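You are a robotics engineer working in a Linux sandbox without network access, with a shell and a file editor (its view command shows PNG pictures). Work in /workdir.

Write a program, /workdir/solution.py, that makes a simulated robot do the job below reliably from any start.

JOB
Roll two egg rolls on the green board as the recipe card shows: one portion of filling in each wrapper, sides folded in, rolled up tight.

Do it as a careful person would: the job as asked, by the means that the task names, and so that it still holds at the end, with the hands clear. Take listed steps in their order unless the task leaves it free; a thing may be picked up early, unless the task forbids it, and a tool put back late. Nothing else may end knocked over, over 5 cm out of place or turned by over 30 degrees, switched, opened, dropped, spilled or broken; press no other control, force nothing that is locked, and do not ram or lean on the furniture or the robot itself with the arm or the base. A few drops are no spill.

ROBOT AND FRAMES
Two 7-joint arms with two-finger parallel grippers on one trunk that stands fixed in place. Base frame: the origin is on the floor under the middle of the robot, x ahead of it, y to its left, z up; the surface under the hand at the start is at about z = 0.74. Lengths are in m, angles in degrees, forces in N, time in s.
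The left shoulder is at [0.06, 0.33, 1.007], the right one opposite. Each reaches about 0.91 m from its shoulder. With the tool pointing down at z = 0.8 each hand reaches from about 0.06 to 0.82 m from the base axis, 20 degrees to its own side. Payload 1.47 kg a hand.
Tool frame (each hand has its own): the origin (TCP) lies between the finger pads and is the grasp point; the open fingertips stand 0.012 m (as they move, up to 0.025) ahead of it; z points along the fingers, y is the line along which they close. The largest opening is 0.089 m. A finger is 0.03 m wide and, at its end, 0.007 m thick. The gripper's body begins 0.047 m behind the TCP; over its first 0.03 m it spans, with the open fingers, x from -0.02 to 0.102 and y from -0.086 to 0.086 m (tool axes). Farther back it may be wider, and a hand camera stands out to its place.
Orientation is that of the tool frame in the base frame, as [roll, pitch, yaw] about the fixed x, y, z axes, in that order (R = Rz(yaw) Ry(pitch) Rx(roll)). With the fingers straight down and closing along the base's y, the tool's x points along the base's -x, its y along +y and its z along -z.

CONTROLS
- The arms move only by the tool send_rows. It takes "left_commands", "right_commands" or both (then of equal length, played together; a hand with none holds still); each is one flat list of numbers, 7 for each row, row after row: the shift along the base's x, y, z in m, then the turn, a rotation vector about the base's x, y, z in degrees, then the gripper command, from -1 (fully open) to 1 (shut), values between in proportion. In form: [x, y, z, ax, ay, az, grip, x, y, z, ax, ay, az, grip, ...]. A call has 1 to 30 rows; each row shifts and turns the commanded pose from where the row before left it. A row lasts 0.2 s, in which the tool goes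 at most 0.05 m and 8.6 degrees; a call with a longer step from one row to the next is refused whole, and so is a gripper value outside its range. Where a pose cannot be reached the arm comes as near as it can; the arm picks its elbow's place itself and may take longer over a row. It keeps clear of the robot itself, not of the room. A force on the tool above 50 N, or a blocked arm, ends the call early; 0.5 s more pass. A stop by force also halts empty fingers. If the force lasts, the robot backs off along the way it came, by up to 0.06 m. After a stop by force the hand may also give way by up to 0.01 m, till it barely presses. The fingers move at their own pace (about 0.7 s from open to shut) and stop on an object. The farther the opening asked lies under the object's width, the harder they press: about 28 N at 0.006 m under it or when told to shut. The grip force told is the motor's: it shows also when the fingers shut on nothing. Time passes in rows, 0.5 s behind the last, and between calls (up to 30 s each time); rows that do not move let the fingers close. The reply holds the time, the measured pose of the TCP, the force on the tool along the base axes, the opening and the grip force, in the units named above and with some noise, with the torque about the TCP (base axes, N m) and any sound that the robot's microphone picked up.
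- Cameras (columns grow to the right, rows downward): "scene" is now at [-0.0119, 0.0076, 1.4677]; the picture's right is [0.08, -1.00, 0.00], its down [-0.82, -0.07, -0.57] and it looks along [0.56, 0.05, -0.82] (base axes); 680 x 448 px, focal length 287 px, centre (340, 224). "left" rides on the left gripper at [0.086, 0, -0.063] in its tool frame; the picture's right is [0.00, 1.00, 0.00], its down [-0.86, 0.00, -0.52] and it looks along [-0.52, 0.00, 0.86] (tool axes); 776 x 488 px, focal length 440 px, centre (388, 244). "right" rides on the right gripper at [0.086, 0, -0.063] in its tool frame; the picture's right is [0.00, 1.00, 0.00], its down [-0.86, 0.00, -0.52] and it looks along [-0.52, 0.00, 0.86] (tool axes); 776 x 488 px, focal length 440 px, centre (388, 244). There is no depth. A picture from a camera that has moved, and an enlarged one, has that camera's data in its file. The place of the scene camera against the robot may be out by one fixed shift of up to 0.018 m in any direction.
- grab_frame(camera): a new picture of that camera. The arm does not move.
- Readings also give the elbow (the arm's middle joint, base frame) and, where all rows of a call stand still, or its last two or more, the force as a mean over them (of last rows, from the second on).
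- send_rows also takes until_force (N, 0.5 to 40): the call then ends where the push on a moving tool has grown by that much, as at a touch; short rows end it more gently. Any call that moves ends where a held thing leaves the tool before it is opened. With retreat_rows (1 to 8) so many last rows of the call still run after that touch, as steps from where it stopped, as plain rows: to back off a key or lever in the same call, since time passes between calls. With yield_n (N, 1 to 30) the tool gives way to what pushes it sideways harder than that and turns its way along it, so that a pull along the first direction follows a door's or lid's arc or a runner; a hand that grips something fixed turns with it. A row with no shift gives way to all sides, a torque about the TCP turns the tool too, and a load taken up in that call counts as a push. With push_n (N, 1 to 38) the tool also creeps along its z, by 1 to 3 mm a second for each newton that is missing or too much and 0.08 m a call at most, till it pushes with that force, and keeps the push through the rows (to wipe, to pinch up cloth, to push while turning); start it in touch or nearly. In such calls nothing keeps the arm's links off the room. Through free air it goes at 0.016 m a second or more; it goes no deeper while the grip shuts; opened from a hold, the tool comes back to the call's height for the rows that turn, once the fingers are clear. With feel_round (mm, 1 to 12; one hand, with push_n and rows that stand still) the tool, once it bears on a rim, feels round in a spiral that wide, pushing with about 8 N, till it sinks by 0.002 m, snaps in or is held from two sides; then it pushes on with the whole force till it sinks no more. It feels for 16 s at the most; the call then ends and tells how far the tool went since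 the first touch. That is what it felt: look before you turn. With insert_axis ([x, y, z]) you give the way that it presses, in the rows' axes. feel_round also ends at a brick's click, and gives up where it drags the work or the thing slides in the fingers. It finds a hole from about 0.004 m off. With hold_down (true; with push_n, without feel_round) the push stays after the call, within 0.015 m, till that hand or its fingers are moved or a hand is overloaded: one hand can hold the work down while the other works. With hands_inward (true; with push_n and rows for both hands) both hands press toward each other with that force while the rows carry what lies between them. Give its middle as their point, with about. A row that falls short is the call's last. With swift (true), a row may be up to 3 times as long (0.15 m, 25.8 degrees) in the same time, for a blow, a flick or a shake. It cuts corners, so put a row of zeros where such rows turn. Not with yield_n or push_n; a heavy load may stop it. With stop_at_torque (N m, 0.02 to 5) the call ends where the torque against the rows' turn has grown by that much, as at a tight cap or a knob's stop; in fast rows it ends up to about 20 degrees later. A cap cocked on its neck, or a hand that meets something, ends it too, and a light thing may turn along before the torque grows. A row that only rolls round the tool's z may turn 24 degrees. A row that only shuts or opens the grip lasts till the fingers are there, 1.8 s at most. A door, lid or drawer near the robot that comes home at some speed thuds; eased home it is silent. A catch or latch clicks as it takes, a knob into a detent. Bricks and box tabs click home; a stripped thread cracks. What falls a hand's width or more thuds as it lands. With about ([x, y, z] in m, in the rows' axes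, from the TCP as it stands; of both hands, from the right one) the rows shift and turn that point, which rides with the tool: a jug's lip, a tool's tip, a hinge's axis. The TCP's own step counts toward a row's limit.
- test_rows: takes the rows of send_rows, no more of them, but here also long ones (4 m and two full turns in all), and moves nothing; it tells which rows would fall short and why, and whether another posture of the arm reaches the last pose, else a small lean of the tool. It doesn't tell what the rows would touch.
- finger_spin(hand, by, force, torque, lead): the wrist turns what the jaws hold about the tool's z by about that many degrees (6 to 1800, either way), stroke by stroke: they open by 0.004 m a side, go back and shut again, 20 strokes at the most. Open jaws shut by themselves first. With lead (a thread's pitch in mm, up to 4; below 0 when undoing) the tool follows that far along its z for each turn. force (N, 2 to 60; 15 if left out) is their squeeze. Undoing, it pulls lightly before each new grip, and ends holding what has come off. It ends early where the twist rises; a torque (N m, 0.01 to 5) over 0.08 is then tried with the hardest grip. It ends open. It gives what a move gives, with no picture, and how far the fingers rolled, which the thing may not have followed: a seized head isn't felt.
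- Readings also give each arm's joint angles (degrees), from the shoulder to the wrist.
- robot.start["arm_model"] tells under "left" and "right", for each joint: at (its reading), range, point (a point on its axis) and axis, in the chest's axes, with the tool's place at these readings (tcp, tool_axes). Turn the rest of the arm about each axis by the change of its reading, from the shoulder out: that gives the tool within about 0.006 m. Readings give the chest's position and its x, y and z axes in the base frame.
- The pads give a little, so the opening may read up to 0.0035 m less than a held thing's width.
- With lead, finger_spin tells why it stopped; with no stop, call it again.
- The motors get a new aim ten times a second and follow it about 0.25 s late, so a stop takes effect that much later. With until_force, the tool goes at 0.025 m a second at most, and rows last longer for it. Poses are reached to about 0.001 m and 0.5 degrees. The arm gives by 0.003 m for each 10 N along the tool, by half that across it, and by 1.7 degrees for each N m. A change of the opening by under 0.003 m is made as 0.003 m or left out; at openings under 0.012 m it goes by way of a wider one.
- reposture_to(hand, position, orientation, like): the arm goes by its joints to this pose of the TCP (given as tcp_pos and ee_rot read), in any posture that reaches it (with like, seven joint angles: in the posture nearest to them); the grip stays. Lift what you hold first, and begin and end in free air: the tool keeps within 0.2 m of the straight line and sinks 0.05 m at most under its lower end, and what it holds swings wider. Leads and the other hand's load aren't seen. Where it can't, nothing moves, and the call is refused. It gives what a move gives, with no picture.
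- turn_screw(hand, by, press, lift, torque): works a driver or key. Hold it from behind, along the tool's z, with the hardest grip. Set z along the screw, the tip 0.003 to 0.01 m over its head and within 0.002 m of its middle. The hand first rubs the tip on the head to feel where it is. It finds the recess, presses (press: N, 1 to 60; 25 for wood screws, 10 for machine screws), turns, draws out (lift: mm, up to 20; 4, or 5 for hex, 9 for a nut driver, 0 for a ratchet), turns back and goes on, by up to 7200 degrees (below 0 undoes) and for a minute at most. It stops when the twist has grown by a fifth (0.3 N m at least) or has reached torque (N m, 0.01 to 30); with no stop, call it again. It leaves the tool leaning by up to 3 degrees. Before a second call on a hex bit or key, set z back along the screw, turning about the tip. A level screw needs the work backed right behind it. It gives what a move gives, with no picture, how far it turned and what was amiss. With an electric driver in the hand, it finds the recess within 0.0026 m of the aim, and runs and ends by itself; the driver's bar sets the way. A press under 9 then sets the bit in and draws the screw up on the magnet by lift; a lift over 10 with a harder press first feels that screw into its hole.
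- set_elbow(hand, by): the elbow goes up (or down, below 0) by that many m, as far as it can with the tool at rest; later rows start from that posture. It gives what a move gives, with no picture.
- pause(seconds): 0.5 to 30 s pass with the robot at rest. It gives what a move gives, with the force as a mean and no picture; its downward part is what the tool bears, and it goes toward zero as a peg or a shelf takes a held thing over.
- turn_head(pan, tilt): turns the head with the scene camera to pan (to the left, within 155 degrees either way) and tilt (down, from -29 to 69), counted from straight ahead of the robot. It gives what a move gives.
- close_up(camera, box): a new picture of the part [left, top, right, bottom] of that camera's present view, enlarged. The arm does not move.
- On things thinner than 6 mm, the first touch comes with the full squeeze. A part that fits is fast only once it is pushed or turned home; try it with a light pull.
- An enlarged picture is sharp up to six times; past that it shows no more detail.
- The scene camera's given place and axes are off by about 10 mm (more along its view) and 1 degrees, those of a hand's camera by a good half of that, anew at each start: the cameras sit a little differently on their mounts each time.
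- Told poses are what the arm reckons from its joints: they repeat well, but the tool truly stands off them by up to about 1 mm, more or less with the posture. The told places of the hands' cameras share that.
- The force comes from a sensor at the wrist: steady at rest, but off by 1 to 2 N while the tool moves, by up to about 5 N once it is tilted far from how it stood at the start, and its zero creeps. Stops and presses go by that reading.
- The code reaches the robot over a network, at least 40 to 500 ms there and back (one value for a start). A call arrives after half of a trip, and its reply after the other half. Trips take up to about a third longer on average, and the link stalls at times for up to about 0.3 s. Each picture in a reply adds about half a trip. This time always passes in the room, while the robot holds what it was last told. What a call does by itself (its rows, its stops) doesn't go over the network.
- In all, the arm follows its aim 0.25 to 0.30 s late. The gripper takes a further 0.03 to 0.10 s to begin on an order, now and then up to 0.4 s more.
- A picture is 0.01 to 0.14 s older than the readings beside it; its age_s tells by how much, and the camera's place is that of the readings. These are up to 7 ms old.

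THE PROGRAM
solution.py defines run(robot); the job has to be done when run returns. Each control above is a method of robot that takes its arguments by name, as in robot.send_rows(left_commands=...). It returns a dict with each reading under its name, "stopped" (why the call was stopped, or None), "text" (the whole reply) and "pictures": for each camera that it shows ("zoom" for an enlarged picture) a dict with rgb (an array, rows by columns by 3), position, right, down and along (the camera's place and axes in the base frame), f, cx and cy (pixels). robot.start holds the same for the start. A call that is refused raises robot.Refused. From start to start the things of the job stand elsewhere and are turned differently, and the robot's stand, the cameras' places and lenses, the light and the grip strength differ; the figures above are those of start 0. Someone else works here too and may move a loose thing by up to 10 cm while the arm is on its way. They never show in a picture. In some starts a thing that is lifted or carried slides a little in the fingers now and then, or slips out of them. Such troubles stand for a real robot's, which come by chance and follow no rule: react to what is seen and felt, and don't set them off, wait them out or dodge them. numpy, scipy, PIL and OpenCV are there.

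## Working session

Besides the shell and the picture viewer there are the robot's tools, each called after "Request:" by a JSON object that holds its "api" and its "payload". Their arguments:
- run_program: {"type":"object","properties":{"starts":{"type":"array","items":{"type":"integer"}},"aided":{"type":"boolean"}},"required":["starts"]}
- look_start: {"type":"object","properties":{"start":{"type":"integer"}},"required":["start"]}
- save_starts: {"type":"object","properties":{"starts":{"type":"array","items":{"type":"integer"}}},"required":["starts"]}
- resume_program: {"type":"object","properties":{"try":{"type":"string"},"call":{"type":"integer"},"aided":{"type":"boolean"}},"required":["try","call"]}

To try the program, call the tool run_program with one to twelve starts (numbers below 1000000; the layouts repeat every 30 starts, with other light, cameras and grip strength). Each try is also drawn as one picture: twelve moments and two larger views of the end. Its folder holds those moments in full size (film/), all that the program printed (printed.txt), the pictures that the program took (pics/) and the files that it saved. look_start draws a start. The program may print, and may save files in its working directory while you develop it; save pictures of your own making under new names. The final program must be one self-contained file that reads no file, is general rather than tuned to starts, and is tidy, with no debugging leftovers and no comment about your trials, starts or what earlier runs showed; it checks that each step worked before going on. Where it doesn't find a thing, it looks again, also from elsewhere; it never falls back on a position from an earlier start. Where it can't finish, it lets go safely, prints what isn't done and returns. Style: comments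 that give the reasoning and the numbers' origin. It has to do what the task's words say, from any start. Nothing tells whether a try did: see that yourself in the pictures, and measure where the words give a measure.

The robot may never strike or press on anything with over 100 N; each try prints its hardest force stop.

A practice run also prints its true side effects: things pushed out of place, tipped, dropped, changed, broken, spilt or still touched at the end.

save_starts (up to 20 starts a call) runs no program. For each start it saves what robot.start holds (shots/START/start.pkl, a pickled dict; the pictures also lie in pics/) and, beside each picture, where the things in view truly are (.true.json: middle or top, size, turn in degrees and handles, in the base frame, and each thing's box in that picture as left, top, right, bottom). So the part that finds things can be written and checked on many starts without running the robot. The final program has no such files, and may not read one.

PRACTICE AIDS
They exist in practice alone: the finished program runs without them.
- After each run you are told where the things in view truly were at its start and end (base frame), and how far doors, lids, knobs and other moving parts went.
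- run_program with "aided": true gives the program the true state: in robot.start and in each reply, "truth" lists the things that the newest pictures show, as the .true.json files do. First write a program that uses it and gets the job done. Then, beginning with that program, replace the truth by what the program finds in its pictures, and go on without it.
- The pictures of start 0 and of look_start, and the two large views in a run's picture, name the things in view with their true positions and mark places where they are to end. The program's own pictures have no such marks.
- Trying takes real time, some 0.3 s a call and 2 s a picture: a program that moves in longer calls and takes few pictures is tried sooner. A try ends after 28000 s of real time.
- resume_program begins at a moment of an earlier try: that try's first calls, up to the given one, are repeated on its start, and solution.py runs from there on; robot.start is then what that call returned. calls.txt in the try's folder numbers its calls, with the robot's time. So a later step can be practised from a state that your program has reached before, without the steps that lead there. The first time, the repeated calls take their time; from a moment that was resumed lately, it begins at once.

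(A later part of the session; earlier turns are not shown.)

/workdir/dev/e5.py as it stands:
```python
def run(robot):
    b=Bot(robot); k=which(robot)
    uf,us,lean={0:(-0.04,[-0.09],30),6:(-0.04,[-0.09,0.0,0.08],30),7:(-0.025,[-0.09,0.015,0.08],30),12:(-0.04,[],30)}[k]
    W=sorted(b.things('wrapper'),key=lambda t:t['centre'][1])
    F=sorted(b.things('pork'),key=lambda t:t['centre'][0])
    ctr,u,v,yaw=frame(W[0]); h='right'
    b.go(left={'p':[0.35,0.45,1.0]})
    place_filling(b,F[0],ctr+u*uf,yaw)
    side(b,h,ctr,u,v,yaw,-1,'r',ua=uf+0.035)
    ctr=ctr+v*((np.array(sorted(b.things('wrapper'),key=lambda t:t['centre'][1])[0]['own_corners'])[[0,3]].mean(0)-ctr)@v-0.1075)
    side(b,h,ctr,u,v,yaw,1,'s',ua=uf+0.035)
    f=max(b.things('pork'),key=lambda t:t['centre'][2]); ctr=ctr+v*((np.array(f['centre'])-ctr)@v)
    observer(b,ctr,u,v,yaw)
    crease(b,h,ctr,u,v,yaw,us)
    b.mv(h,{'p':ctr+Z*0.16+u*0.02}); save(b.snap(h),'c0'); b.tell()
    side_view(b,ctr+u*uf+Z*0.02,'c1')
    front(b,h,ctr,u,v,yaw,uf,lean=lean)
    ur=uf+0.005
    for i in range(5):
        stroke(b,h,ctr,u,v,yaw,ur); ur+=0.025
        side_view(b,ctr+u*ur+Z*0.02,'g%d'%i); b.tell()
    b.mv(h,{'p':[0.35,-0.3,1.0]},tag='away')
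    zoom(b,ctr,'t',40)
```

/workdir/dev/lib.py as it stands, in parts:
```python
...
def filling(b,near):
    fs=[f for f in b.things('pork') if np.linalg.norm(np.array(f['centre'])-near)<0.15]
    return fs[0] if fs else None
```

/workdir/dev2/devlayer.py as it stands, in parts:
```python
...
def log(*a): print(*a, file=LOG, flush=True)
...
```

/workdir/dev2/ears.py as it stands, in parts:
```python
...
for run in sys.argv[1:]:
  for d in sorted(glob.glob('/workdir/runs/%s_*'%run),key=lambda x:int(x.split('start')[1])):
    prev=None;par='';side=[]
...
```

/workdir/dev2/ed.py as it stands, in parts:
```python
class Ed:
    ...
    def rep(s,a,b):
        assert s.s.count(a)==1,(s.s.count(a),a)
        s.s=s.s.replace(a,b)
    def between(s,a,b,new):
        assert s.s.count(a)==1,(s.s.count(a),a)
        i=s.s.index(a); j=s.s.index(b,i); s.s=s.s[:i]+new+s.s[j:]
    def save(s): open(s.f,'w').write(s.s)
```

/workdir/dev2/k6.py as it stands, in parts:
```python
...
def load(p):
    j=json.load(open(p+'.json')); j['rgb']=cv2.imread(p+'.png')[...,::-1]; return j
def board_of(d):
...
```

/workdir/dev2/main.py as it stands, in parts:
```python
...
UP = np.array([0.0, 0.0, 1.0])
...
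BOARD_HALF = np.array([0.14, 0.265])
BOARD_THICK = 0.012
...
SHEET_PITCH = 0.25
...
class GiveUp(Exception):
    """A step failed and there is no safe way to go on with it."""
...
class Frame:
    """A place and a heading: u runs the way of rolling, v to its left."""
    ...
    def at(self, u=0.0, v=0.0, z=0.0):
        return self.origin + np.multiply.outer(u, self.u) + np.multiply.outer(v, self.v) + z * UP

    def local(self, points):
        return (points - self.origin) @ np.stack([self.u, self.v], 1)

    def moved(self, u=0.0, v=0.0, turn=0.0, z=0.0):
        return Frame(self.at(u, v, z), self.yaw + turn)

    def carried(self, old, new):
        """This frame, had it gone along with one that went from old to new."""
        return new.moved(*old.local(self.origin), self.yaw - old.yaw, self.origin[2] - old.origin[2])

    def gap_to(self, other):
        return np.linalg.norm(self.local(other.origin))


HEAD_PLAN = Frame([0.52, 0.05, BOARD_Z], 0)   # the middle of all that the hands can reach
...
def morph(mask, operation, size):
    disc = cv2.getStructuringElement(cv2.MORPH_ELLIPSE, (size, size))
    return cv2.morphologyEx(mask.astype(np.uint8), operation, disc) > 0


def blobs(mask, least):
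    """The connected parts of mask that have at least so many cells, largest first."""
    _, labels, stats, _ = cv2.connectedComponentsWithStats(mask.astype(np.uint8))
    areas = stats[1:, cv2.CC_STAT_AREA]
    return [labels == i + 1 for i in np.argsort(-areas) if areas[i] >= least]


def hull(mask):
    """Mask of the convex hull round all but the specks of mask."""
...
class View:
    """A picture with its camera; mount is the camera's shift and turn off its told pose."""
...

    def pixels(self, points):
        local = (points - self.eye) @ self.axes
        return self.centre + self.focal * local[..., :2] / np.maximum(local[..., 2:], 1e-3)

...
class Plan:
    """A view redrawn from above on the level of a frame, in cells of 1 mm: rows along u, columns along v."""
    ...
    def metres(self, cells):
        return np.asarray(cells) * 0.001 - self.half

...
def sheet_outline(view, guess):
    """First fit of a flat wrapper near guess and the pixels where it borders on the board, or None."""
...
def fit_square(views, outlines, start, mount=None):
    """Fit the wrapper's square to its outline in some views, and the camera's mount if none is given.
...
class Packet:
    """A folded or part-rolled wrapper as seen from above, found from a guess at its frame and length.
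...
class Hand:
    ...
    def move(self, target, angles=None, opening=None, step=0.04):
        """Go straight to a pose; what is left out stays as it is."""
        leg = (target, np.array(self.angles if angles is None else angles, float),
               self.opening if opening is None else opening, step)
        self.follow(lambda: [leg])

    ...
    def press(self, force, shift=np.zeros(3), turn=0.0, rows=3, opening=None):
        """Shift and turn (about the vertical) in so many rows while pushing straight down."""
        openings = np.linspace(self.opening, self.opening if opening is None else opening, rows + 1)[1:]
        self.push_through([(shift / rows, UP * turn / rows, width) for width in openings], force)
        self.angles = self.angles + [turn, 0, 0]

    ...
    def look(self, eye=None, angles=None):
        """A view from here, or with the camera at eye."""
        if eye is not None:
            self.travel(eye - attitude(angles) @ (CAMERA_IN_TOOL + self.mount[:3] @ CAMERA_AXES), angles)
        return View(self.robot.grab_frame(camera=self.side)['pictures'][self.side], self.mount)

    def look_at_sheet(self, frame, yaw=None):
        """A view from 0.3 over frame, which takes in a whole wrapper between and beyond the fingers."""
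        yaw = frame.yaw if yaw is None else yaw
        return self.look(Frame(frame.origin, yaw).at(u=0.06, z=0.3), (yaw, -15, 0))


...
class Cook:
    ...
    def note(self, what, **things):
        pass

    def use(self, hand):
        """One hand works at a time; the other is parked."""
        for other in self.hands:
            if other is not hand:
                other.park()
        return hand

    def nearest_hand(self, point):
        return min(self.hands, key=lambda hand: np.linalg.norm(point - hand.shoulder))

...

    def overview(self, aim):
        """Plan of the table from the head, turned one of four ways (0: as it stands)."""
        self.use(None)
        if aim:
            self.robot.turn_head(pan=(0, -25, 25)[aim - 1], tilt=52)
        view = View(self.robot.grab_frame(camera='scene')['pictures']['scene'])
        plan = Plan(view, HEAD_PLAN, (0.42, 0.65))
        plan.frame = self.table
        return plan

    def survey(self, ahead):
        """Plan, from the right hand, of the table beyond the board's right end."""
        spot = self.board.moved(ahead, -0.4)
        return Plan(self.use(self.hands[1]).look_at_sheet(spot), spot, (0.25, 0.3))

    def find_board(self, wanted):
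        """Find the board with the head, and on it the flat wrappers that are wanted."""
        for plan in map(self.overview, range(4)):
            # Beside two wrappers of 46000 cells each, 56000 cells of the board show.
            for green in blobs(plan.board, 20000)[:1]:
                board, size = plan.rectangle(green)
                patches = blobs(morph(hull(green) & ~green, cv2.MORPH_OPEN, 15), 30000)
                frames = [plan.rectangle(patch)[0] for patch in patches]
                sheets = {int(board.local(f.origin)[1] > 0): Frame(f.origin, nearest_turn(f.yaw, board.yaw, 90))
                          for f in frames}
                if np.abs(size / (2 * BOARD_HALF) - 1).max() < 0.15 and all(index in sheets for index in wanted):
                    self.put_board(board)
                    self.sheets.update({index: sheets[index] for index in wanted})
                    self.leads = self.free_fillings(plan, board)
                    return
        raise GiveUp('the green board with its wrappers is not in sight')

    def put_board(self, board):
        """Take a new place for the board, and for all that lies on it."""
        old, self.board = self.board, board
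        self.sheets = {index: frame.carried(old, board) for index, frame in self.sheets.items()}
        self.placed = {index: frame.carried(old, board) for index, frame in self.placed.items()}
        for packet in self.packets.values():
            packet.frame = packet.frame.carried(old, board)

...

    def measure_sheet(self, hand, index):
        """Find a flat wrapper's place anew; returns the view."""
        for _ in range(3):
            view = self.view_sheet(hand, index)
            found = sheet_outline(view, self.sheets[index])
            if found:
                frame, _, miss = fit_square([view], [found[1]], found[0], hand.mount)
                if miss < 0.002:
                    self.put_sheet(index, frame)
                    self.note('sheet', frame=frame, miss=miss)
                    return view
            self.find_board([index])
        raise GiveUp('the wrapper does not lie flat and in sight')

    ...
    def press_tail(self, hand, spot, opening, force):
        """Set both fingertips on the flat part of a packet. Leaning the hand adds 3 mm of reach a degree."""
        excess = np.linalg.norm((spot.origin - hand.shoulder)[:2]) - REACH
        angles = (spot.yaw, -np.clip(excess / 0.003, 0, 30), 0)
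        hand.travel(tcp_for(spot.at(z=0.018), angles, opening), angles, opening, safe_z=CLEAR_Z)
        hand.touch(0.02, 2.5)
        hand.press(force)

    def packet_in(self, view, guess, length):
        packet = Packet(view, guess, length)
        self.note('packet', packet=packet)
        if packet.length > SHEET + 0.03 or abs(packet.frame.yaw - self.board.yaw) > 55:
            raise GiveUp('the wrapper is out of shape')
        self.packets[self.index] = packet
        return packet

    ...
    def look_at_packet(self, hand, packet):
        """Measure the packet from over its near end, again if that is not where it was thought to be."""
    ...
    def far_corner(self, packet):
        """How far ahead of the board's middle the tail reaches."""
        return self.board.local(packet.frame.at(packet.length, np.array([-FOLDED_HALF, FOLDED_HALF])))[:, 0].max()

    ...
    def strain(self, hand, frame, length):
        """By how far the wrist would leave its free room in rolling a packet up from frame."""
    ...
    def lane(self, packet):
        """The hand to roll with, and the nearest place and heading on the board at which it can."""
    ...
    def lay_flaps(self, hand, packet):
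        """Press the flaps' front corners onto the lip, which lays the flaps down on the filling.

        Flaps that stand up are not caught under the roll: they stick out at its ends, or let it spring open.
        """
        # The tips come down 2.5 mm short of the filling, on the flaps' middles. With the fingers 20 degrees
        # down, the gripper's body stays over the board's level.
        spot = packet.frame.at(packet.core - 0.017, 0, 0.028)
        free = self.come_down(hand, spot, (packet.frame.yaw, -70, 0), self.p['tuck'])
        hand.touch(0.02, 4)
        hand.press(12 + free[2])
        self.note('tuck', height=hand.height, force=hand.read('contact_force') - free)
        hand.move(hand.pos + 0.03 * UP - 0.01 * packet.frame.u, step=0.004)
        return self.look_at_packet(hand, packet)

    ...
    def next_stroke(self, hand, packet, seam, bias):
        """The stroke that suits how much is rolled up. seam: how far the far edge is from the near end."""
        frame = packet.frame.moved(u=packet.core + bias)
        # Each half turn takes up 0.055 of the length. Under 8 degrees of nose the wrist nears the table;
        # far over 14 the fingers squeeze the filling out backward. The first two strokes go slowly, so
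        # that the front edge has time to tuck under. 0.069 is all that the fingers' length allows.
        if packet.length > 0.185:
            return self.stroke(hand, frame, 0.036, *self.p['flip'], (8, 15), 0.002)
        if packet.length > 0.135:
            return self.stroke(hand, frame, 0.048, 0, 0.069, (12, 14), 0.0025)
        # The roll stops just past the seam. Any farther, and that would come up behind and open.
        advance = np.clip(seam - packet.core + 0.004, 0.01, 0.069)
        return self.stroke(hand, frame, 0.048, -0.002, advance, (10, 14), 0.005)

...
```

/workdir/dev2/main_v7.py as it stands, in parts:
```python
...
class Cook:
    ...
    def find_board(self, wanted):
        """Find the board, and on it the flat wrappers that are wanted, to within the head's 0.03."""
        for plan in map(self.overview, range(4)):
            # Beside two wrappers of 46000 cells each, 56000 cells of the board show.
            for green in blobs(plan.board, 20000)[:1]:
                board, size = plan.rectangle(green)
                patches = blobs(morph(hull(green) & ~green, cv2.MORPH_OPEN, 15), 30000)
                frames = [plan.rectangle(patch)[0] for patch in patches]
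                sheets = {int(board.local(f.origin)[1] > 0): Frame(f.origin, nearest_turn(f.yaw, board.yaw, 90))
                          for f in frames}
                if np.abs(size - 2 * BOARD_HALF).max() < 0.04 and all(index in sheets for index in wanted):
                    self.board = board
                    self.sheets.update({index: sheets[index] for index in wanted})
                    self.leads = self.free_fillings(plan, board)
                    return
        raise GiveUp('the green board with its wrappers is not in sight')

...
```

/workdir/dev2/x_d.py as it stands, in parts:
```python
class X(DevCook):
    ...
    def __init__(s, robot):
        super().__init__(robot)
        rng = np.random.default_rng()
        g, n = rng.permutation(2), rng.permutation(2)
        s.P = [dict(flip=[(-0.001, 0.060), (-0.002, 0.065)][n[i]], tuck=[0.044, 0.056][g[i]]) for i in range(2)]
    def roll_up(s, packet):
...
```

View /tmp/m1.png

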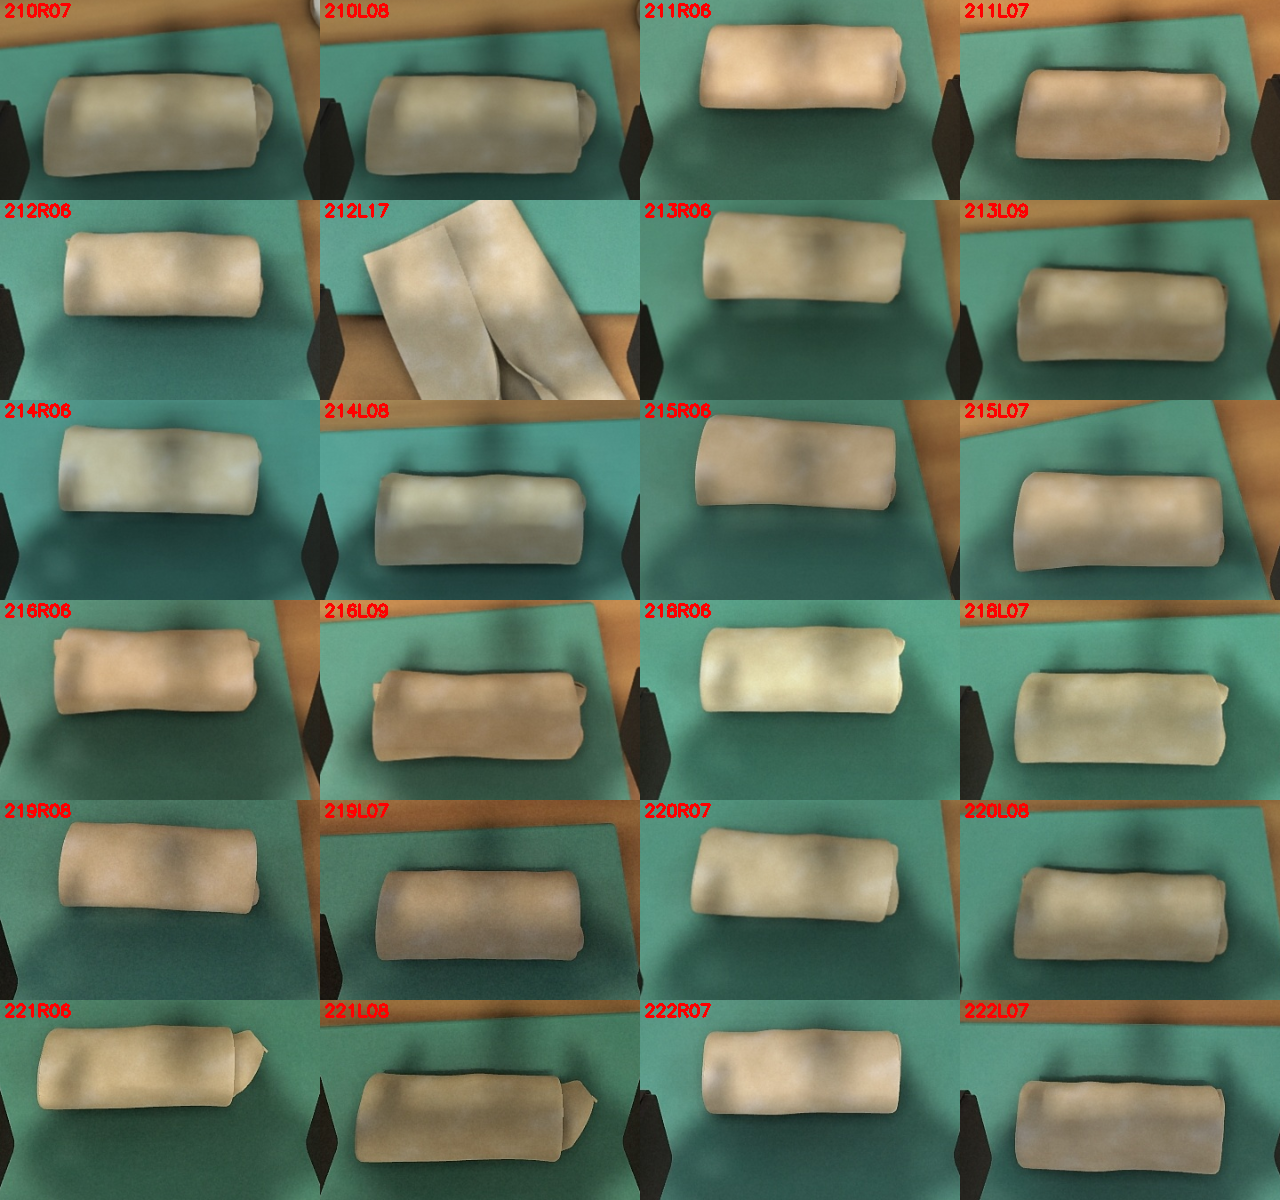

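View /tmp/m2.png

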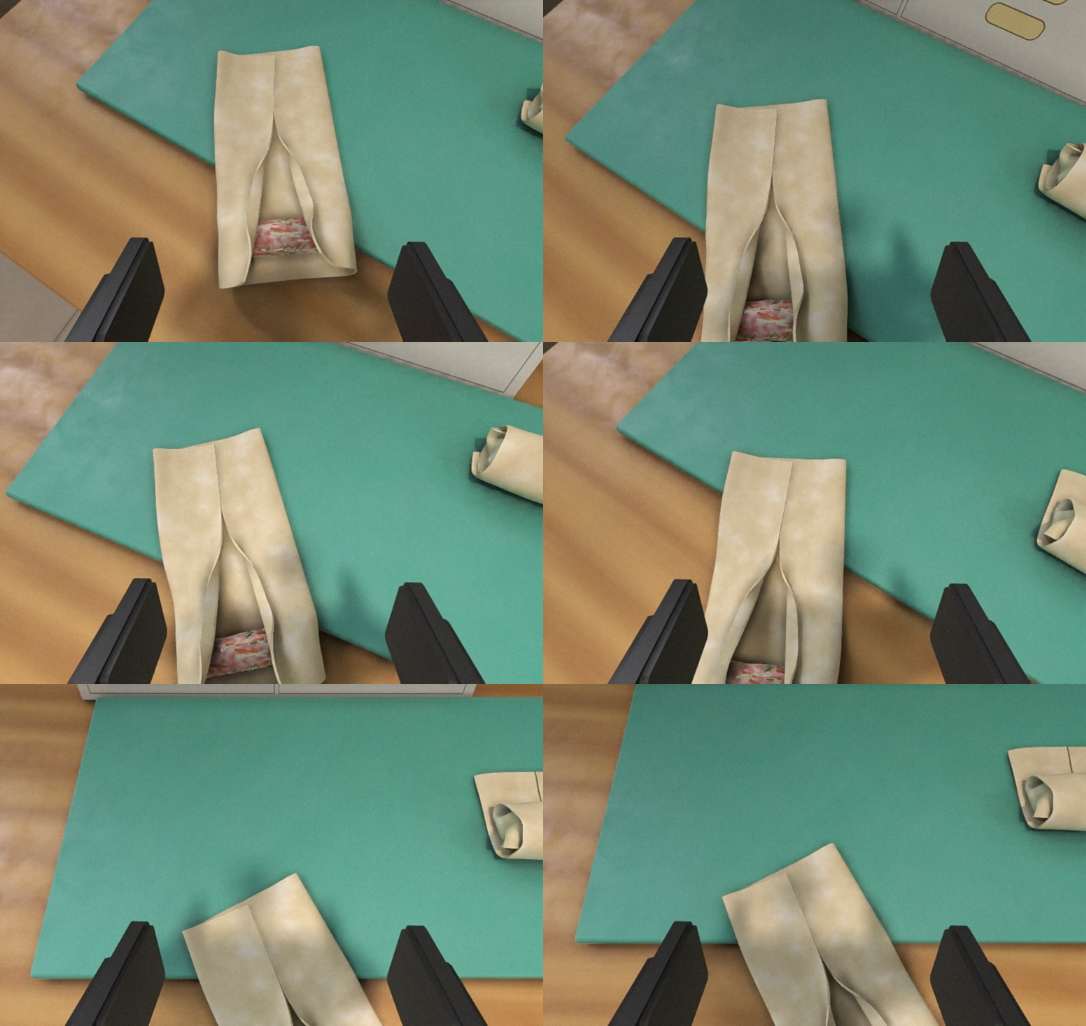

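```bash
cd /workdir/dev2; cat k6.py k7.py; cat ed.py r.py e5.py; ls ../runs | cut -d_ -f1 | uniq -c | tail -20
```

```text
from main import *
import json,sys,glob
def load(p):
    j=json.load(open(p+'.json')); j['rgb']=cv2.imread(p+'.png')[...,::-1]; return j
def board_of(d):
    mounts=[np.array(eval(l.split('mount ')[1])) for l in open(d+'/log.txt') if l.startswith('calibrated')]
    if len(mounts)<2: return None
    sc=sorted(glob.glob(d+'/pics/*scene.png'))[1][:-4]
    plan=Plan(View(load(sc)), Frame([0.52, 0.05, BOARD_Z], 0), (0.42, 0.65))
    b,size=plan.rectangle(blobs(plan.board,20000)[0])
    f=sorted(glob.glob(d+'/pics/*right.png'))[2][:-4]; v=View(load(f),mounts[1])
    fr,px=sheet_outline(v,b.moved(v=-0.125)); fr,_,_=fit_square([v],[px],fr,mounts[1])
    return fr.moved(v=0.125),mounts,b,size
if __name__=='__main__':
  for d in sorted(glob.glob('/workdir/runs/074_*')+glob.glob('/workdir/runs/085_*')):
    r=board_of(d)
    if not r: continue
    b,mounts,hb,size=r; out=''
    for side in ('left','right'):
        f=sorted(glob.glob(d+'/pics/*%s.png'%side))[2][:-4]
        p=Plan(View(load(f),mounts[side=='right']),b,BOARD_HALF+0.06)
        wood=p.lit&(p.u<-0.16); w=hull(p.board)&~morph(p.board,cv2.MORPH_DILATE,7)&p.lit
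        q=lambda m:' '.join('%.2f/%.2f/%.2f'%tuple(np.percentile(p.hue[m][:,k],[1,50,99])) for k in (0,1))
        out+=' | wood '+q(wood)+' dough '+q(w)
    print(d[-3:],'head',np.round(b.local(hb.origin),3),'%.1f'%(hb.yaw-b.yaw),size.round(2),out)
from k6 import *
import re
from multiprocessing import Pool
def job(d):
    r=board_of(d); res=[]
    if not r: return res
    b,mounts,hb,size=r
    for f in sorted(glob.glob(d+'/pics/*t.png'))[2:]:
        side=f.endswith('right.png'); v=View(load(f[:-4]),mounts[side])
        p=Plan(v,b,BOARD_HALF+0.08)
        beyond=np.maximum(np.abs(p.u)-BOARD_HALF[0],np.abs(p.v)-BOARD_HALF[1])
        H=hull(p.board)
        a=(p.board&p.lit&(beyond>0.012)).sum(); c=(p.lit&~H&(p.hue.sum(2)>0.6)&(beyond<-0.012)).sum()
        g=0
        if v.eye[2]<1.03 and v.eye[2]>0.97:
            ctr=Frame(np.r_[v.eye[:2],BOARD_Z+0.015],b.yaw).moved(u=0.05)
            p=Plan(v,ctr,(0.2,0.16)); piece=p.dough()
            if piece is not None:
                alike=np.linalg.norm(p.hue-np.median(p.hue[piece],0),axis=2)<0.13
                whole=max(blobs(morph(piece|(alike&p.lit&~hull(p.board)),cv2.MORPH_OPEN,7),100),key=lambda w:(w&piece).sum())
                g=(whole&~piece).sum()
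        res.append((d[-12:].replace('_start','-')+'/'+f.split('/')[-1][:5],int(a),int(c),int(g)))
    return res
if __name__=='__main__':
    rs=sum(Pool(8).map(job,sorted(glob.glob('/workdir/runs/074_*')+glob.glob('/workdir/runs/085_*')+glob.glob('/workdir/runs/067_*'))),[])
    print(len(rs))
    for k in (1,2,3):
        big=sorted([r for r in rs if not (r[0].startswith('085-182') and int(r[0][8:11])>345)],key=lambda r:-r[k])[:14]
        print(k,[(r[0],r[k]) for r in big])
    print([r for r in rs if r[0].startswith('085-182') and int(r[0][8:11])>345][:6])
class Ed:
    def __init__(s,f='main.py'): s.f=f; s.s=open(f).read()
    def rep(s,a,b):
        assert s.s.count(a)==1,(s.s.count(a),a)
        s.s=s.s.replace(a,b)
    def between(s,a,b,new):
        assert s.s.count(a)==1,(s.s.count(a),a)
        i=s.s.index(a); j=s.s.index(b,i); s.s=s.s[:i]+new+s.s[j:]
    def save(s): open(s.f,'w').write(s.s)
"""r.py RUN START PACKET exp.py : build a solution that resumes right after that packet picture."""
import sys,re,subprocess
run,start,name,exp=sys.argv[1:5]
L=open('/workdir/runs/%s_start%s/log.txt'%(run,start)).read().splitlines()
mounts=[eval(l.split('mount ')[1]) for l in L if l.startswith('calibrated')]
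i=[k for k,l in enumerate(L) if l.startswith('packet') and ' %s '%name in l][0]
call=int(L[i].split('#')[1].split()[0])
side=[l for l in L[:i] if l.startswith('   .')][-1].split()[2]
length=float(re.search(r' L (\S+)',L[i])[1])
open('/tmp/res.py','w').write('''
class Resume(DevCook):
    def work(s):
        for h, m in zip(s.hands, %r): h.mount = np.array(m); h.parked = True
        h = s.hands[%d]; h.parked = False; h.level = True
        h.angles = Rotation.from_matrix(h.rot @ attitude((0, 0, 0))).as_euler('ZYX', degrees=True)
        eye = h.pos + h.rot @ CAMERA_IN_TOOL
        s.board = Frame(np.r_[eye[:2], BOARD_Z], h.angles[0]).moved(u=-0.05)
        s.tag = 'R'; log('==', 'R')
        p = s.packet_in(h.look(), Frame(np.r_[eye[:2], BOARD_Z], h.angles[0]), %r)
        experiment(s, h, p)
COOK = Resume
'''%(mounts,side=='r',length)+open(exp).read()+'\nARGS = %r\n'%(sys.argv[5:],))
subprocess.run(['./mk.sh','/tmp/res.py'])
print('try %s_start%s call %d'%(run,start,call))
def stroke2(self, hand, core, top, lead, advance, noses, pace, opening=0.065, force=12, wide=0.068, gather=None, end=None):
    def pose(rolled):
        nose = np.radians(np.interp(rolled, [0, advance], noses))
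        angles = np.array([core.yaw, np.degrees(nose) - 90, 0])
        turned = np.arcsin(lead / ROLL_RADIUS) + rolled / ROLL_RADIUS
        contact = min(turned, nose)
        unwound = ROLL_RADIUS * (turned - contact)
        tip = core.at(rolled + ROLL_RADIUS * np.sin(contact) + unwound * np.cos(nose), 0,
                      top + ROLL_RADIUS * (np.cos(contact) - 1) - unwound * np.sin(nose))
        o = opening if end is None else np.interp(rolled, [0, advance], [opening, end])
        return tcp_for(tip, angles, o, -FINGER_HALF), angles, o
    def height():
        return (hand.tip - FINGER_HALF * hand.rot[:, 0])[2] - BOARD_Z
    poses = [pose(rolled) for rolled in np.linspace(0, advance, int(advance / pace) + 2)]
    steps = hand.steps_through(poses[1:], poses[0])
    angles = poses[0][1]
    hand.travel(tcp_for(core.at(lead, 0, 0.068), angles, WIDEST, -FINGER_HALF), angles, safe_z=CLEAR_Z)
    hand.grip(WIDEST, WIDEST, WIDEST)
    free = hand.read('contact_force')
    self.note('free', hand=hand)
    if wide < 0.068: hand.move(tcp_for(core.at(lead, 0, wide), angles, WIDEST, -FINGER_HALF), step=0.006)
    if gather: 
        for o in np.linspace(WIDEST, gather, 5)[1:]: hand.move(tcp_for(core.at(lead, 0, wide), angles, o, -FINGER_HALF), opening=o)
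    hand.move(poses[0][0], opening=opening, step=0.006)
    hand.touch(height() - 0.016, 2.5)
    hand.press(force + free[2], rows=2)
    if SHOTS: self.keep2(hand)
    done, part = 0, round(0.02 / pace)
    while done < len(steps):
        self.note('stroke', hand=hand, frame=core, height=height())
        hand.push_through(steps[done:done + part], force + free[2])
        done = min(done + part, len(steps))
        if SHOTS: self.keep2(hand)
    self.note('stroke', hand=hand, frame=core, height=height())
    hand.angles = poses[done][1]
    hand.move(hand.pos + 0.016 * UP, step=0.002)
    return advance * done / len(steps), 0
SHOTS = False
def keep2(s, hand):
    s.robot.grab_frame(camera=hand.side); s.shot = getattr(s, 'shot', 0) + 1; s.keep('S%02d' % s.shot)
DevCook.keep2 = keep2
def experiment(s, h, p):
    global SHOTS
    s.watch = False
    for a in ARGS:
        k, *v = a.split(','); log('PARAMS', a)
        kw = {x.split('=')[0]: float(x.split('=')[1]) for x in v}
        if k == 'V': SHOTS = True; continue
        if k == 'K':
            tuck(s, h, p, **kw); p = s.look_at_packet(h, p); continue
        core = np.percentile(p.pink[:, 0], 95) - 0.012 if p.pink is not None else 0.028 if p.length > 0.135 else 0.024
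        f = p.frame.moved(u=core + kw.pop('bias', 0))
        d = dict(F=dict(top=0.036, lead=-0.001, advance=np.pi * ROLL_RADIUS, n0=8, n1=15, pace=0.002),
                 S=dict(top=0.048, lead=0, advance=0.069, n0=12, n1=14, pace=0.0025),
                 T=dict(top=0.048, lead=-0.002, advance=np.clip(p.length - core + 0.004, 0.01, 0.069), n0=10, n1=14, pace=0.005))[k]
        d.update(kw); d['noses'] = d.pop('n0'), d.pop('n1')
        rolled, _ = stroke2(s, h, f, **d)
        p.frame, p.length = p.frame.moved(u=rolled / 2), p.length - rolled / 2
        p = s.look_at_packet(h, p)

def tuck(s, hand, p, u=-0.016, nose=20, low=0.004, opening=0.0888, end=0.06, force=12):
    core = p.frame.moved(u=np.percentile(p.pink[:, 0], 95) - 0.012)
    angles = np.array([core.yaw, nose - 90, 0])
    at = lambda z, o: tcp_for(core.at(u, 0, z), angles, o, -FINGER_HALF)
    height = lambda: (hand.tip - FINGER_HALF * hand.rot[:, 0])[2] - BOARD_Z
    hand.travel(at(0.068, WIDEST), angles, safe_z=CLEAR_Z)
    hand.grip(WIDEST, WIDEST, WIDEST)
    free = hand.read('contact_force')
    s.note('free', hand=hand)
    hand.move(at(0.028, opening), opening=opening, step=0.006)
    s.keep2(hand)
    hand.touch(height() - low, 4)
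    s.note('stroke', hand=hand, frame=core, height=height()); s.keep2(hand)
    if end < opening: hand.move(at(height(), end), opening=end); s.keep2(hand)
    if force: hand.press(force + free[2], rows=3)
    s.note('stroke', hand=hand, frame=core, height=height()); s.keep2(hand)
    hand.move(hand.pos + 0.03 * UP - 0.01 * core.u, step=0.004)
      1 069
      1 070
      1 071
      1 072
      1 073
     12 074
      1 075
      1 076
      1 077
      1 078
      1 079
      1 080
      1 081
      1 082
      1 083
      1 084
     12 085
      1 086
      1 087
     12 088
```

```bash
cd /workdir/dev2; cp main.py main_v8.py; python3 - <<'E'
from ed import Ed
e=Ed()
e.rep("self.p['tuck']","0.056")
e.rep("*self.p['flip']","-0.002, 0.065")
# head view correction
e.rep('''    def pixels(self, points):
''','''    def shift(self, old, new):
        """Take the camera along with a frame that goes from old to new."""
        self.eye = Frame(self.eye, 0).carried(old, new).origin
        self.axes = Rotation.from_euler('z', new.yaw - old.yaw, degrees=True).as_matrix() @ self.axes

    def pixels(self, points):
''')
e.between('''    def overview(self, aim):''','''    def survey(self''','''    def head_view(self, aim):
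        """A view from the head, turned one of four ways (0: as it stands), with both hands out of the way."""
        self.use(None)
        if aim:
            self.robot.turn_head(pan=(0, -25, 25)[aim - 1], tilt=52)
        view = View(self.robot.grab_frame(camera='scene')['pictures']['scene'])
        view.shift(HEAD_PLAN, self.table)
        return view

    def overview(self, aim):
        """Plan of the table from the head."""
        return Plan(self.head_view(aim), HEAD_PLAN, (0.42, 0.65))

''')
e.rep('''                    self.put_board(board)
                    self.sheets.update''','''                    self.board = board
                    self.sheets.update''')
e.between('''    def put_board(self, board):''','''    def measure_sheet(self''','''    def check_board(self, view):
        """Find the board anew if a hand's view shows that someone has moved it."""
        plan = Plan(view, self.board, BOARD_HALF + 0.08)
        beyond = np.maximum(np.abs(plan.u) - BOARD_HALF[0], np.abs(plan.v) - BOARD_HALF[1])
        # Its side faces may show up to their height beyond its outline. 2000 cells more are a strip of 0.01.
        wrong = (plan.board & (beyond > BOARD_THICK)) | (plan.wood & ~hull(plan.board) & (beyond < -BOARD_THICK))
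        if (wrong & plan.lit).sum() > 2000:
            self.note('moved', old=self.board.origin, count=(wrong & plan.lit).sum())
            self.find_board([])
            self.note('moved', new=self.board.origin)

    def put_sheet(self, index, frame):
        """Take a wrapper's place from a hand camera. While it lies as at first, it gives the board's to 2 mm."""
        self.sheets[index] = frame
        board = frame.moved(v=(0.5 - index) * SHEET_PITCH)
        if board.gap_to(self.board) < 0.02:
            self.board = board

    def correct_head(self, told, true):
        """The head, which may be out by 0.05, has put at told what lies at true. Shift all that it sees."""
        self.table, self.board = self.table.carried(told, true), self.board.carried(told, true)
        self.sheets = {index: frame.carried(told, true) for index, frame in self.sheets.items()}
        self.leads = [frame.carried(told, true) for frame in self.leads]

    def calibrate(self, hand, index):
        """Find how the hand's camera sits: its error turns with the hand, and the wrapper does not."""
        guess = self.sheets[index]
        for attempt in range(4):
            way = guess.origin - hand.shoulder
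            bearing = np.degrees(np.arctan2(way[1], way[0]))
            views = [self.use(hand).look_at_sheet(guess, bearing + turn) for turn in (-75, 0, 75)]
            found = [sheet_outline(view, guess) for view in views]
            if all(found):
                frame, mount, miss = fit_square(views, [pixels for _, pixels in found], found[1][0])
                # A pixel spans 0.7 mm here.
                if miss < 0.0012:
                    hand.mount = mount
                    self.note('calibrated', hand=hand, frame=frame, miss=miss)
                    self.correct_head(self.sheets[index], frame)
                    self.put_sheet(index, frame)
                    return
            # The next views are aimed by these and by the head in turn.
            if any(found) and attempt % 2 == 0:
                guess = next(filter(None, found))[0]
            else:
                self.find_board([index])
                guess = self.sheets[index]
        raise GiveUp(f'the {hand.side} camera does not make out a wrapper')

    def view_sheet(self, hand, index):
        """A view of a wrapper that is not yet rolled."""
        view = self.use(hand).look_at_sheet(self.sheets[index])
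        self.check_board(view)
        return view

''')
e.save()
E
cat > k9.py <<'E'
from k6 import *
import re
from multiprocessing import Pool
def job(d):
    r=board_of(d); res=[]
    if not r: return res
    b,mounts,hb,size=r
    pics=sorted(glob.glob(d+'/pics/*t.png'))
    small={f:cv2.imread(f)[::16,::16].astype(int) for f in pics}
    for l in open(d+'/log.txt'):
        if not l.startswith('packet'): continue
        m=re.search(r'(\w\d\d) at (\[.*?\]) yaw (\S+) L (\S+)',l)
        im=cv2.imread(d+'/'+m[1]+'.jpg')[::16,::16].astype(int)
        f=min(small,key=lambda f:np.abs(small[f]-im).mean())
        v=View(load(f[:-4]),mounts[f.endswith('right.png')])
        g=Frame(b.at(*eval(m[2])),float(m[3])); L=float(m[4])
        p=Plan(v,g.moved(u=L/2,z=0.015),(0.2,0.16))
        ob=hull(p.board); pieces=blobs(morph(ob&p.lit&~p.board,cv2.MORPH_OPEN,5),3000)
        if not pieces: continue
        piece=min(pieces,key=lambda q:np.hypot(p.u[q].mean(),p.v[q].mean()))
        alike=np.linalg.norm(p.hue-np.median(p.hue[piece],0),axis=2)<0.13
        whole=max(blobs(piece|morph(piece|(alike&p.lit&~ob),cv2.MORPH_OPEN,7),3000),key=lambda w:(w&piece).sum())
        H=hull(whole); ring=morph(H,cv2.MORPH_DILATE,7)&~H
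        cut=(ring&~p.lit&~p.board&~p.wood).sum()
        res.append((d[-12:].replace('_start','-')+m[1],int(piece.sum()),int(whole.sum()-piece.sum()),int(cut),f))
    return res
if __name__=='__main__':
    rs=sum(Pool(8).map(job,sorted(sum([glob.glob('/workdir/runs/%s_*'%r) for r in sys.argv[1:]],[]))),[])
    rs=[r for r in rs if not (r[0].startswith('085-182') or r[0].startswith('088-212L'))]
    print(len(rs))
    for k in (1,2,3):
        print(k,[(r[0],r[k]) for r in sorted(rs,key=lambda r:-r[k])[:30]])
E
python3 k9.py 074 085 088
```

```text
460
1 [('074-154L01', 22640), ('085-188L01', 22558), ('088-211L01', 22552), ('088-219L01', 22538), ('074-151L01', 22531), ('085-186L01', 22509), ('074-153L01', 22491), ('088-215L01', 22484), ('085-181L01', 22478), ('085-184L01', 22478), ('088-218L01', 22452), ('085-184R01', 22450), ('074-158R01', 22448), ('085-192L01', 22430), ('088-211R01', 22422), ('088-212R01', 22411), ('085-188R01', 22407), ('085-190R01', 22399), ('085-189L01', 22385), ('074-155L01', 22382), ('088-221L01', 22377), ('074-151R01', 22376), ('085-180R01', 22375), ('088-213L01', 22375), ('088-214R01', 22375), ('074-157R01', 22364), ('074-158L01', 22362), ('085-190L01', 22361), ('088-216L01', 22353), ('074-161R01', 22337)]
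2 [('085-191R08', 894), ('085-191R10', 799), ('085-180L02', 471), ('085-189L02', 448), ('074-159L02', 425), ('088-219L02', 407), ('088-210L03', 389), ('088-210L02', 383), ('088-215L03', 352), ('074-155L02', 348), ('088-219L03', 343), ('088-216L02', 342), ('074-151L02', 339), ('085-184L02', 329), ('088-215L02', 329), ('085-183L02', 326), ('088-214L02', 326), ('088-213L02', 323), ('085-181L02', 321), ('074-164L02', 304), ('074-153L02', 303), ('088-211L02', 297), ('088-213L03', 296), ('074-154L02', 295), ('088-214L03', 293), ('088-211L03', 286), ('088-216L03', 285), ('085-186L02', 281), ('074-157L02', 230), ('074-158L02', 187)]
3 [('088-214L03', 57), ('085-188L02', 38), ('074-157R06', 33), ('088-214L02', 33), ('074-163L02', 13), ('074-157L02', 10), ('085-189L02', 9), ('088-219L03', 9), ('074-157R08', 8), ('074-154L02', 7), ('085-180L02', 7), ('085-183L02', 6), ('088-219L02', 6), ('088-221L02', 6), ('085-181L02', 5), ('088-210L02', 5), ('088-210L03', 5), ('085-191L02', 4), ('074-164L02', 2), ('088-215L03', 2), ('074-157R07', 1), ('074-151R01', 0), ('074-151R02', 0), ('074-151R03', 0), ('074-151R04', 0), ('074-151R05', 0), ('074-151L01', 0), ('074-151L02', 0), ('074-151L03', 0), ('074-151L04', 0)]
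```

```bash
cd /workdir/dev2; python3 - <<'E'
from ed import Ed
e=Ed()
e.between('''        # What hangs over the board's edge is told''','''    def pink_mask''','''        # What hangs over the board's edge is told from the wood by the hue of the rest.
        alike = np.linalg.norm(self.hue - np.median(self.hue[piece], axis=0), axis=2) < 0.13
        grown = blobs(piece | morph(piece | (alike & self.lit & ~over_board), cv2.MORPH_OPEN, 7), 3000)
        return max(grown, key=lambda blob: (blob & piece).sum())

''')
e.rep('''    frame: at the middle of its near end, heading along it. length: from there to the far edge.
    width: across the filling. tail_off: v of the far edge's middle. pink: (u, v) of bare filling.
''','''    frame: at the middle of its near end, heading along it. length: from there to the far edge.
    width: across the filling. tail_off: v of the far edge's middle. pink: (u, v) of bare filling.
''')
e.rep('''            cells = np.argwhere(mask)
            u, v = plan.metres(cells).T
''','''            cells = np.argwhere(mask)
            u, v = plan.metres(cells).T
            if view.pixels(plan.frame.at(u, v))[:, 1].max() > len(view.picture['rgb']) - 4:
                raise GiveUp('the wrapper is partly out of sight')
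''')
e.between('''    def look_at_packet(self''','''    def far_corner''','''    def look_at_packet(self, hand, packet):
        """Measure the packet from over its near end, again if that is not where it was thought to be."""
        for _ in range(6):
            guess = packet.frame
            view = self.use(hand).look(guess.at(u=0.015, z=0.25), (guess.yaw, -50, 0))
            self.check_board(view)
            try:
                packet = self.packet_in(view, guess, packet.length)
            except GiveUp:
                # The head sees the whole table, if too coarsely to work by.
                self.note('ask head')
                packet = self.packet_in(self.head_view(0), guess, packet.length)
                continue
            u, v = guess.local(packet.frame.origin)
            # Beyond these bounds the view slants, or a finger may hide a part of the outline.
            if -0.018 < u < 0.05 and abs(v) < 0.03:
                return packet
        raise GiveUp('the wrapper is out of sight')

''')
e.between('''    def cramped(self''','''    def strain(self''','''    def overhangs(self, frame):
        """Whether the near end of a packet at frame is so far out that the filling would tilt off the board."""
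        near, aside = self.board.local(frame.origin)
        return near < -0.147 or abs(aside) > 0.215

    def cramped(self, packet):
        """Whether the packet hangs over the board's edge, or the next stroke could take the roll over it."""
        return self.overhangs(packet.frame) or self.far_corner(packet) > (0.132 if packet.length > 0.185 else 0.1)

''')
e.rep("tails = (min(self.far_corner(packet), 0.08), 0.095, 0.11, 0.12)","tails = (min(self.far_corner(packet), 0.08), 0.08, 0.095, 0.11, 0.12)")
e.rep('''            within = room[0] - 0.005 < self.board.local(goal.origin)[1] < room[1]
''','''            within = room[0] - 0.005 < self.board.local(goal.origin)[1] < room[1] and not self.overhangs(goal)
''')
e.between('''    def line_up(self''','''    def come_down''','''    def slide(self, packet, goal):
        """Slide the packet to goal by its tail. Pads grip dough better than the board does: 3 N take it along."""
        frame, opening = packet.frame, 0.07
        # The fingers take hold beyond the roll, short of the far edge, and 0.015 within the board.
        holds = np.linspace(0.058, packet.length - 0.012, 30)
        tips = self.board.local(frame.at(holds[:, None], np.array([-0.5, 0.5]) * opening))
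        outside = np.maximum(np.abs(tips) - BOARD_HALF + 0.015, 0).max((1, 2))
        hold = holds[np.argmin(10 * outside + np.abs(holds - 0.1))]
        hand = self.use(self.nearest_hand((frame.at(hold) + goal.at(hold)) / 2))
        self.press_tail(hand, frame.moved(u=hold), opening, 3)
        shift, turn = goal.at(hold) - frame.at(hold), goal.yaw - frame.yaw
        hand.press(3, shift, turn, rows=int(max(np.linalg.norm(shift) / 0.006, abs(turn) / 1.5)) + 1)
        hand.move(hand.pos + 0.03 * UP, step=0.008)
        packet.frame = goal

    def line_up(self, packet):
        """Bring the packet to where a hand can roll it; returns that hand and the packet."""
        for _ in range(4):
            roller, goal = self.lane(packet)
            self.note('lane', hand=roller, frame=goal, length=packet.length)
            self.slide(packet, goal)
            packet = self.look_at_packet(roller, packet)
            if not self.overhangs(packet.frame):
                return roller, packet
        raise GiveUp('the wrapper would not stay on the board')

''')
e.rep("edge = self.board.local(packet.frame.at(seam))","edge = packet.frame.at(seam)")
e.rep("packet.frame.local(self.board.at(*edge))[0]","packet.frame.local(edge)[0]")
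e.save()
E
python3 -m pyflakes main.py; python3 undef.py main.py; cat > k10.py <<'E'
from k6 import *
d='/workdir/runs/088_start212'
b,mounts,hb,size=board_of(d)
table=HEAD_PLAN.carried(hb,b)
for pic,gs in (('255',[(b.moved(-0.134,0.003,30),0.21),(b.moved(0.053,-0.168),0.052)]),('305',[(b.moved(-0.134,0.003,30),0.21),(b.moved(0.053,-0.168),0.052),(b.moved(0.12,-0.168),0.052)])):
    v=View(load(d+'/pics/%s_scene'%pic)); v.shift(HEAD_PLAN,table)
    for g,L in gs:
        p=Packet(v,g,L); print(pic,p.frame.origin.round(3),round(p.frame.yaw,1),round(p.length,3),round(p.width,3),p.frame.at(p.length).round(3))
for pic in ('251','259','271','273','282','301','309','311','313'):
    v=View(load(d+'/pics/%s_left'%pic),mounts[0])
    try:
        p=Packet(v,b.moved(-0.134,0.003,30),0.21); print(pic,p.frame.origin.round(3),round(p.frame.yaw,1),round(p.length,3),round(p.width,3),round(p.core,3),p.frame.at(p.length).round(3))
    except GiveUp as t: print(pic,t)
E
python3 k10.py; grep -h '^packet.* L0[23]' ../runs/088*/log.txt | cut -c1-60 | awk '{print $5}' | sort | uniq -c
```

```text
undefined set()
attrs set()
unused {'run', '_', '__init__'}
255 [0.476 0.233 0.752] 41.6 0.182 0.108 [0.611 0.354 0.752]
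255 [0.665 0.052 0.752] -0.4 0.082 0.116 [0.748 0.051 0.752]
305 [0.433 0.21  0.752] 28.6 0.225 0.102 [0.631 0.318 0.752]
305 [0.668 0.05  0.752] 1.5 0.099 0.118 [0.766 0.053 0.752]
305 [0.668 0.05  0.752] 1.5 0.099 0.118 [0.766 0.053 0.752]
251 [0.451 0.216 0.752] 35.1 0.209 0.103 0.028 [0.622 0.336 0.752]
259 the wrapper is partly out of sight
271 the wrapper is partly out of sight
273 [0.445 0.213 0.752] 36.8 0.206 0.105 0.028 [0.611 0.337 0.752]
282 [0.444 0.214 0.752] 34.8 0.204 0.103 0.028 [0.611 0.331 0.752]
301 [0.444 0.218 0.752] 28.3 0.208 0.101 0.028 [0.627 0.317 0.752]
309 the wrapper is partly out of sight
311 the wrapper is partly out of sight
313 the wrapper is partly out of sight
      2 [-0.097,
      2 [-0.129,
      3 [-0.13,
      3 [-0.132,
      2 [-0.134,
      3 [-0.135,
      3 [-0.136,
      4 [-0.137,
      1 [-0.158,
      1 [-0.186,
python3.13: No module named pyflakes
```

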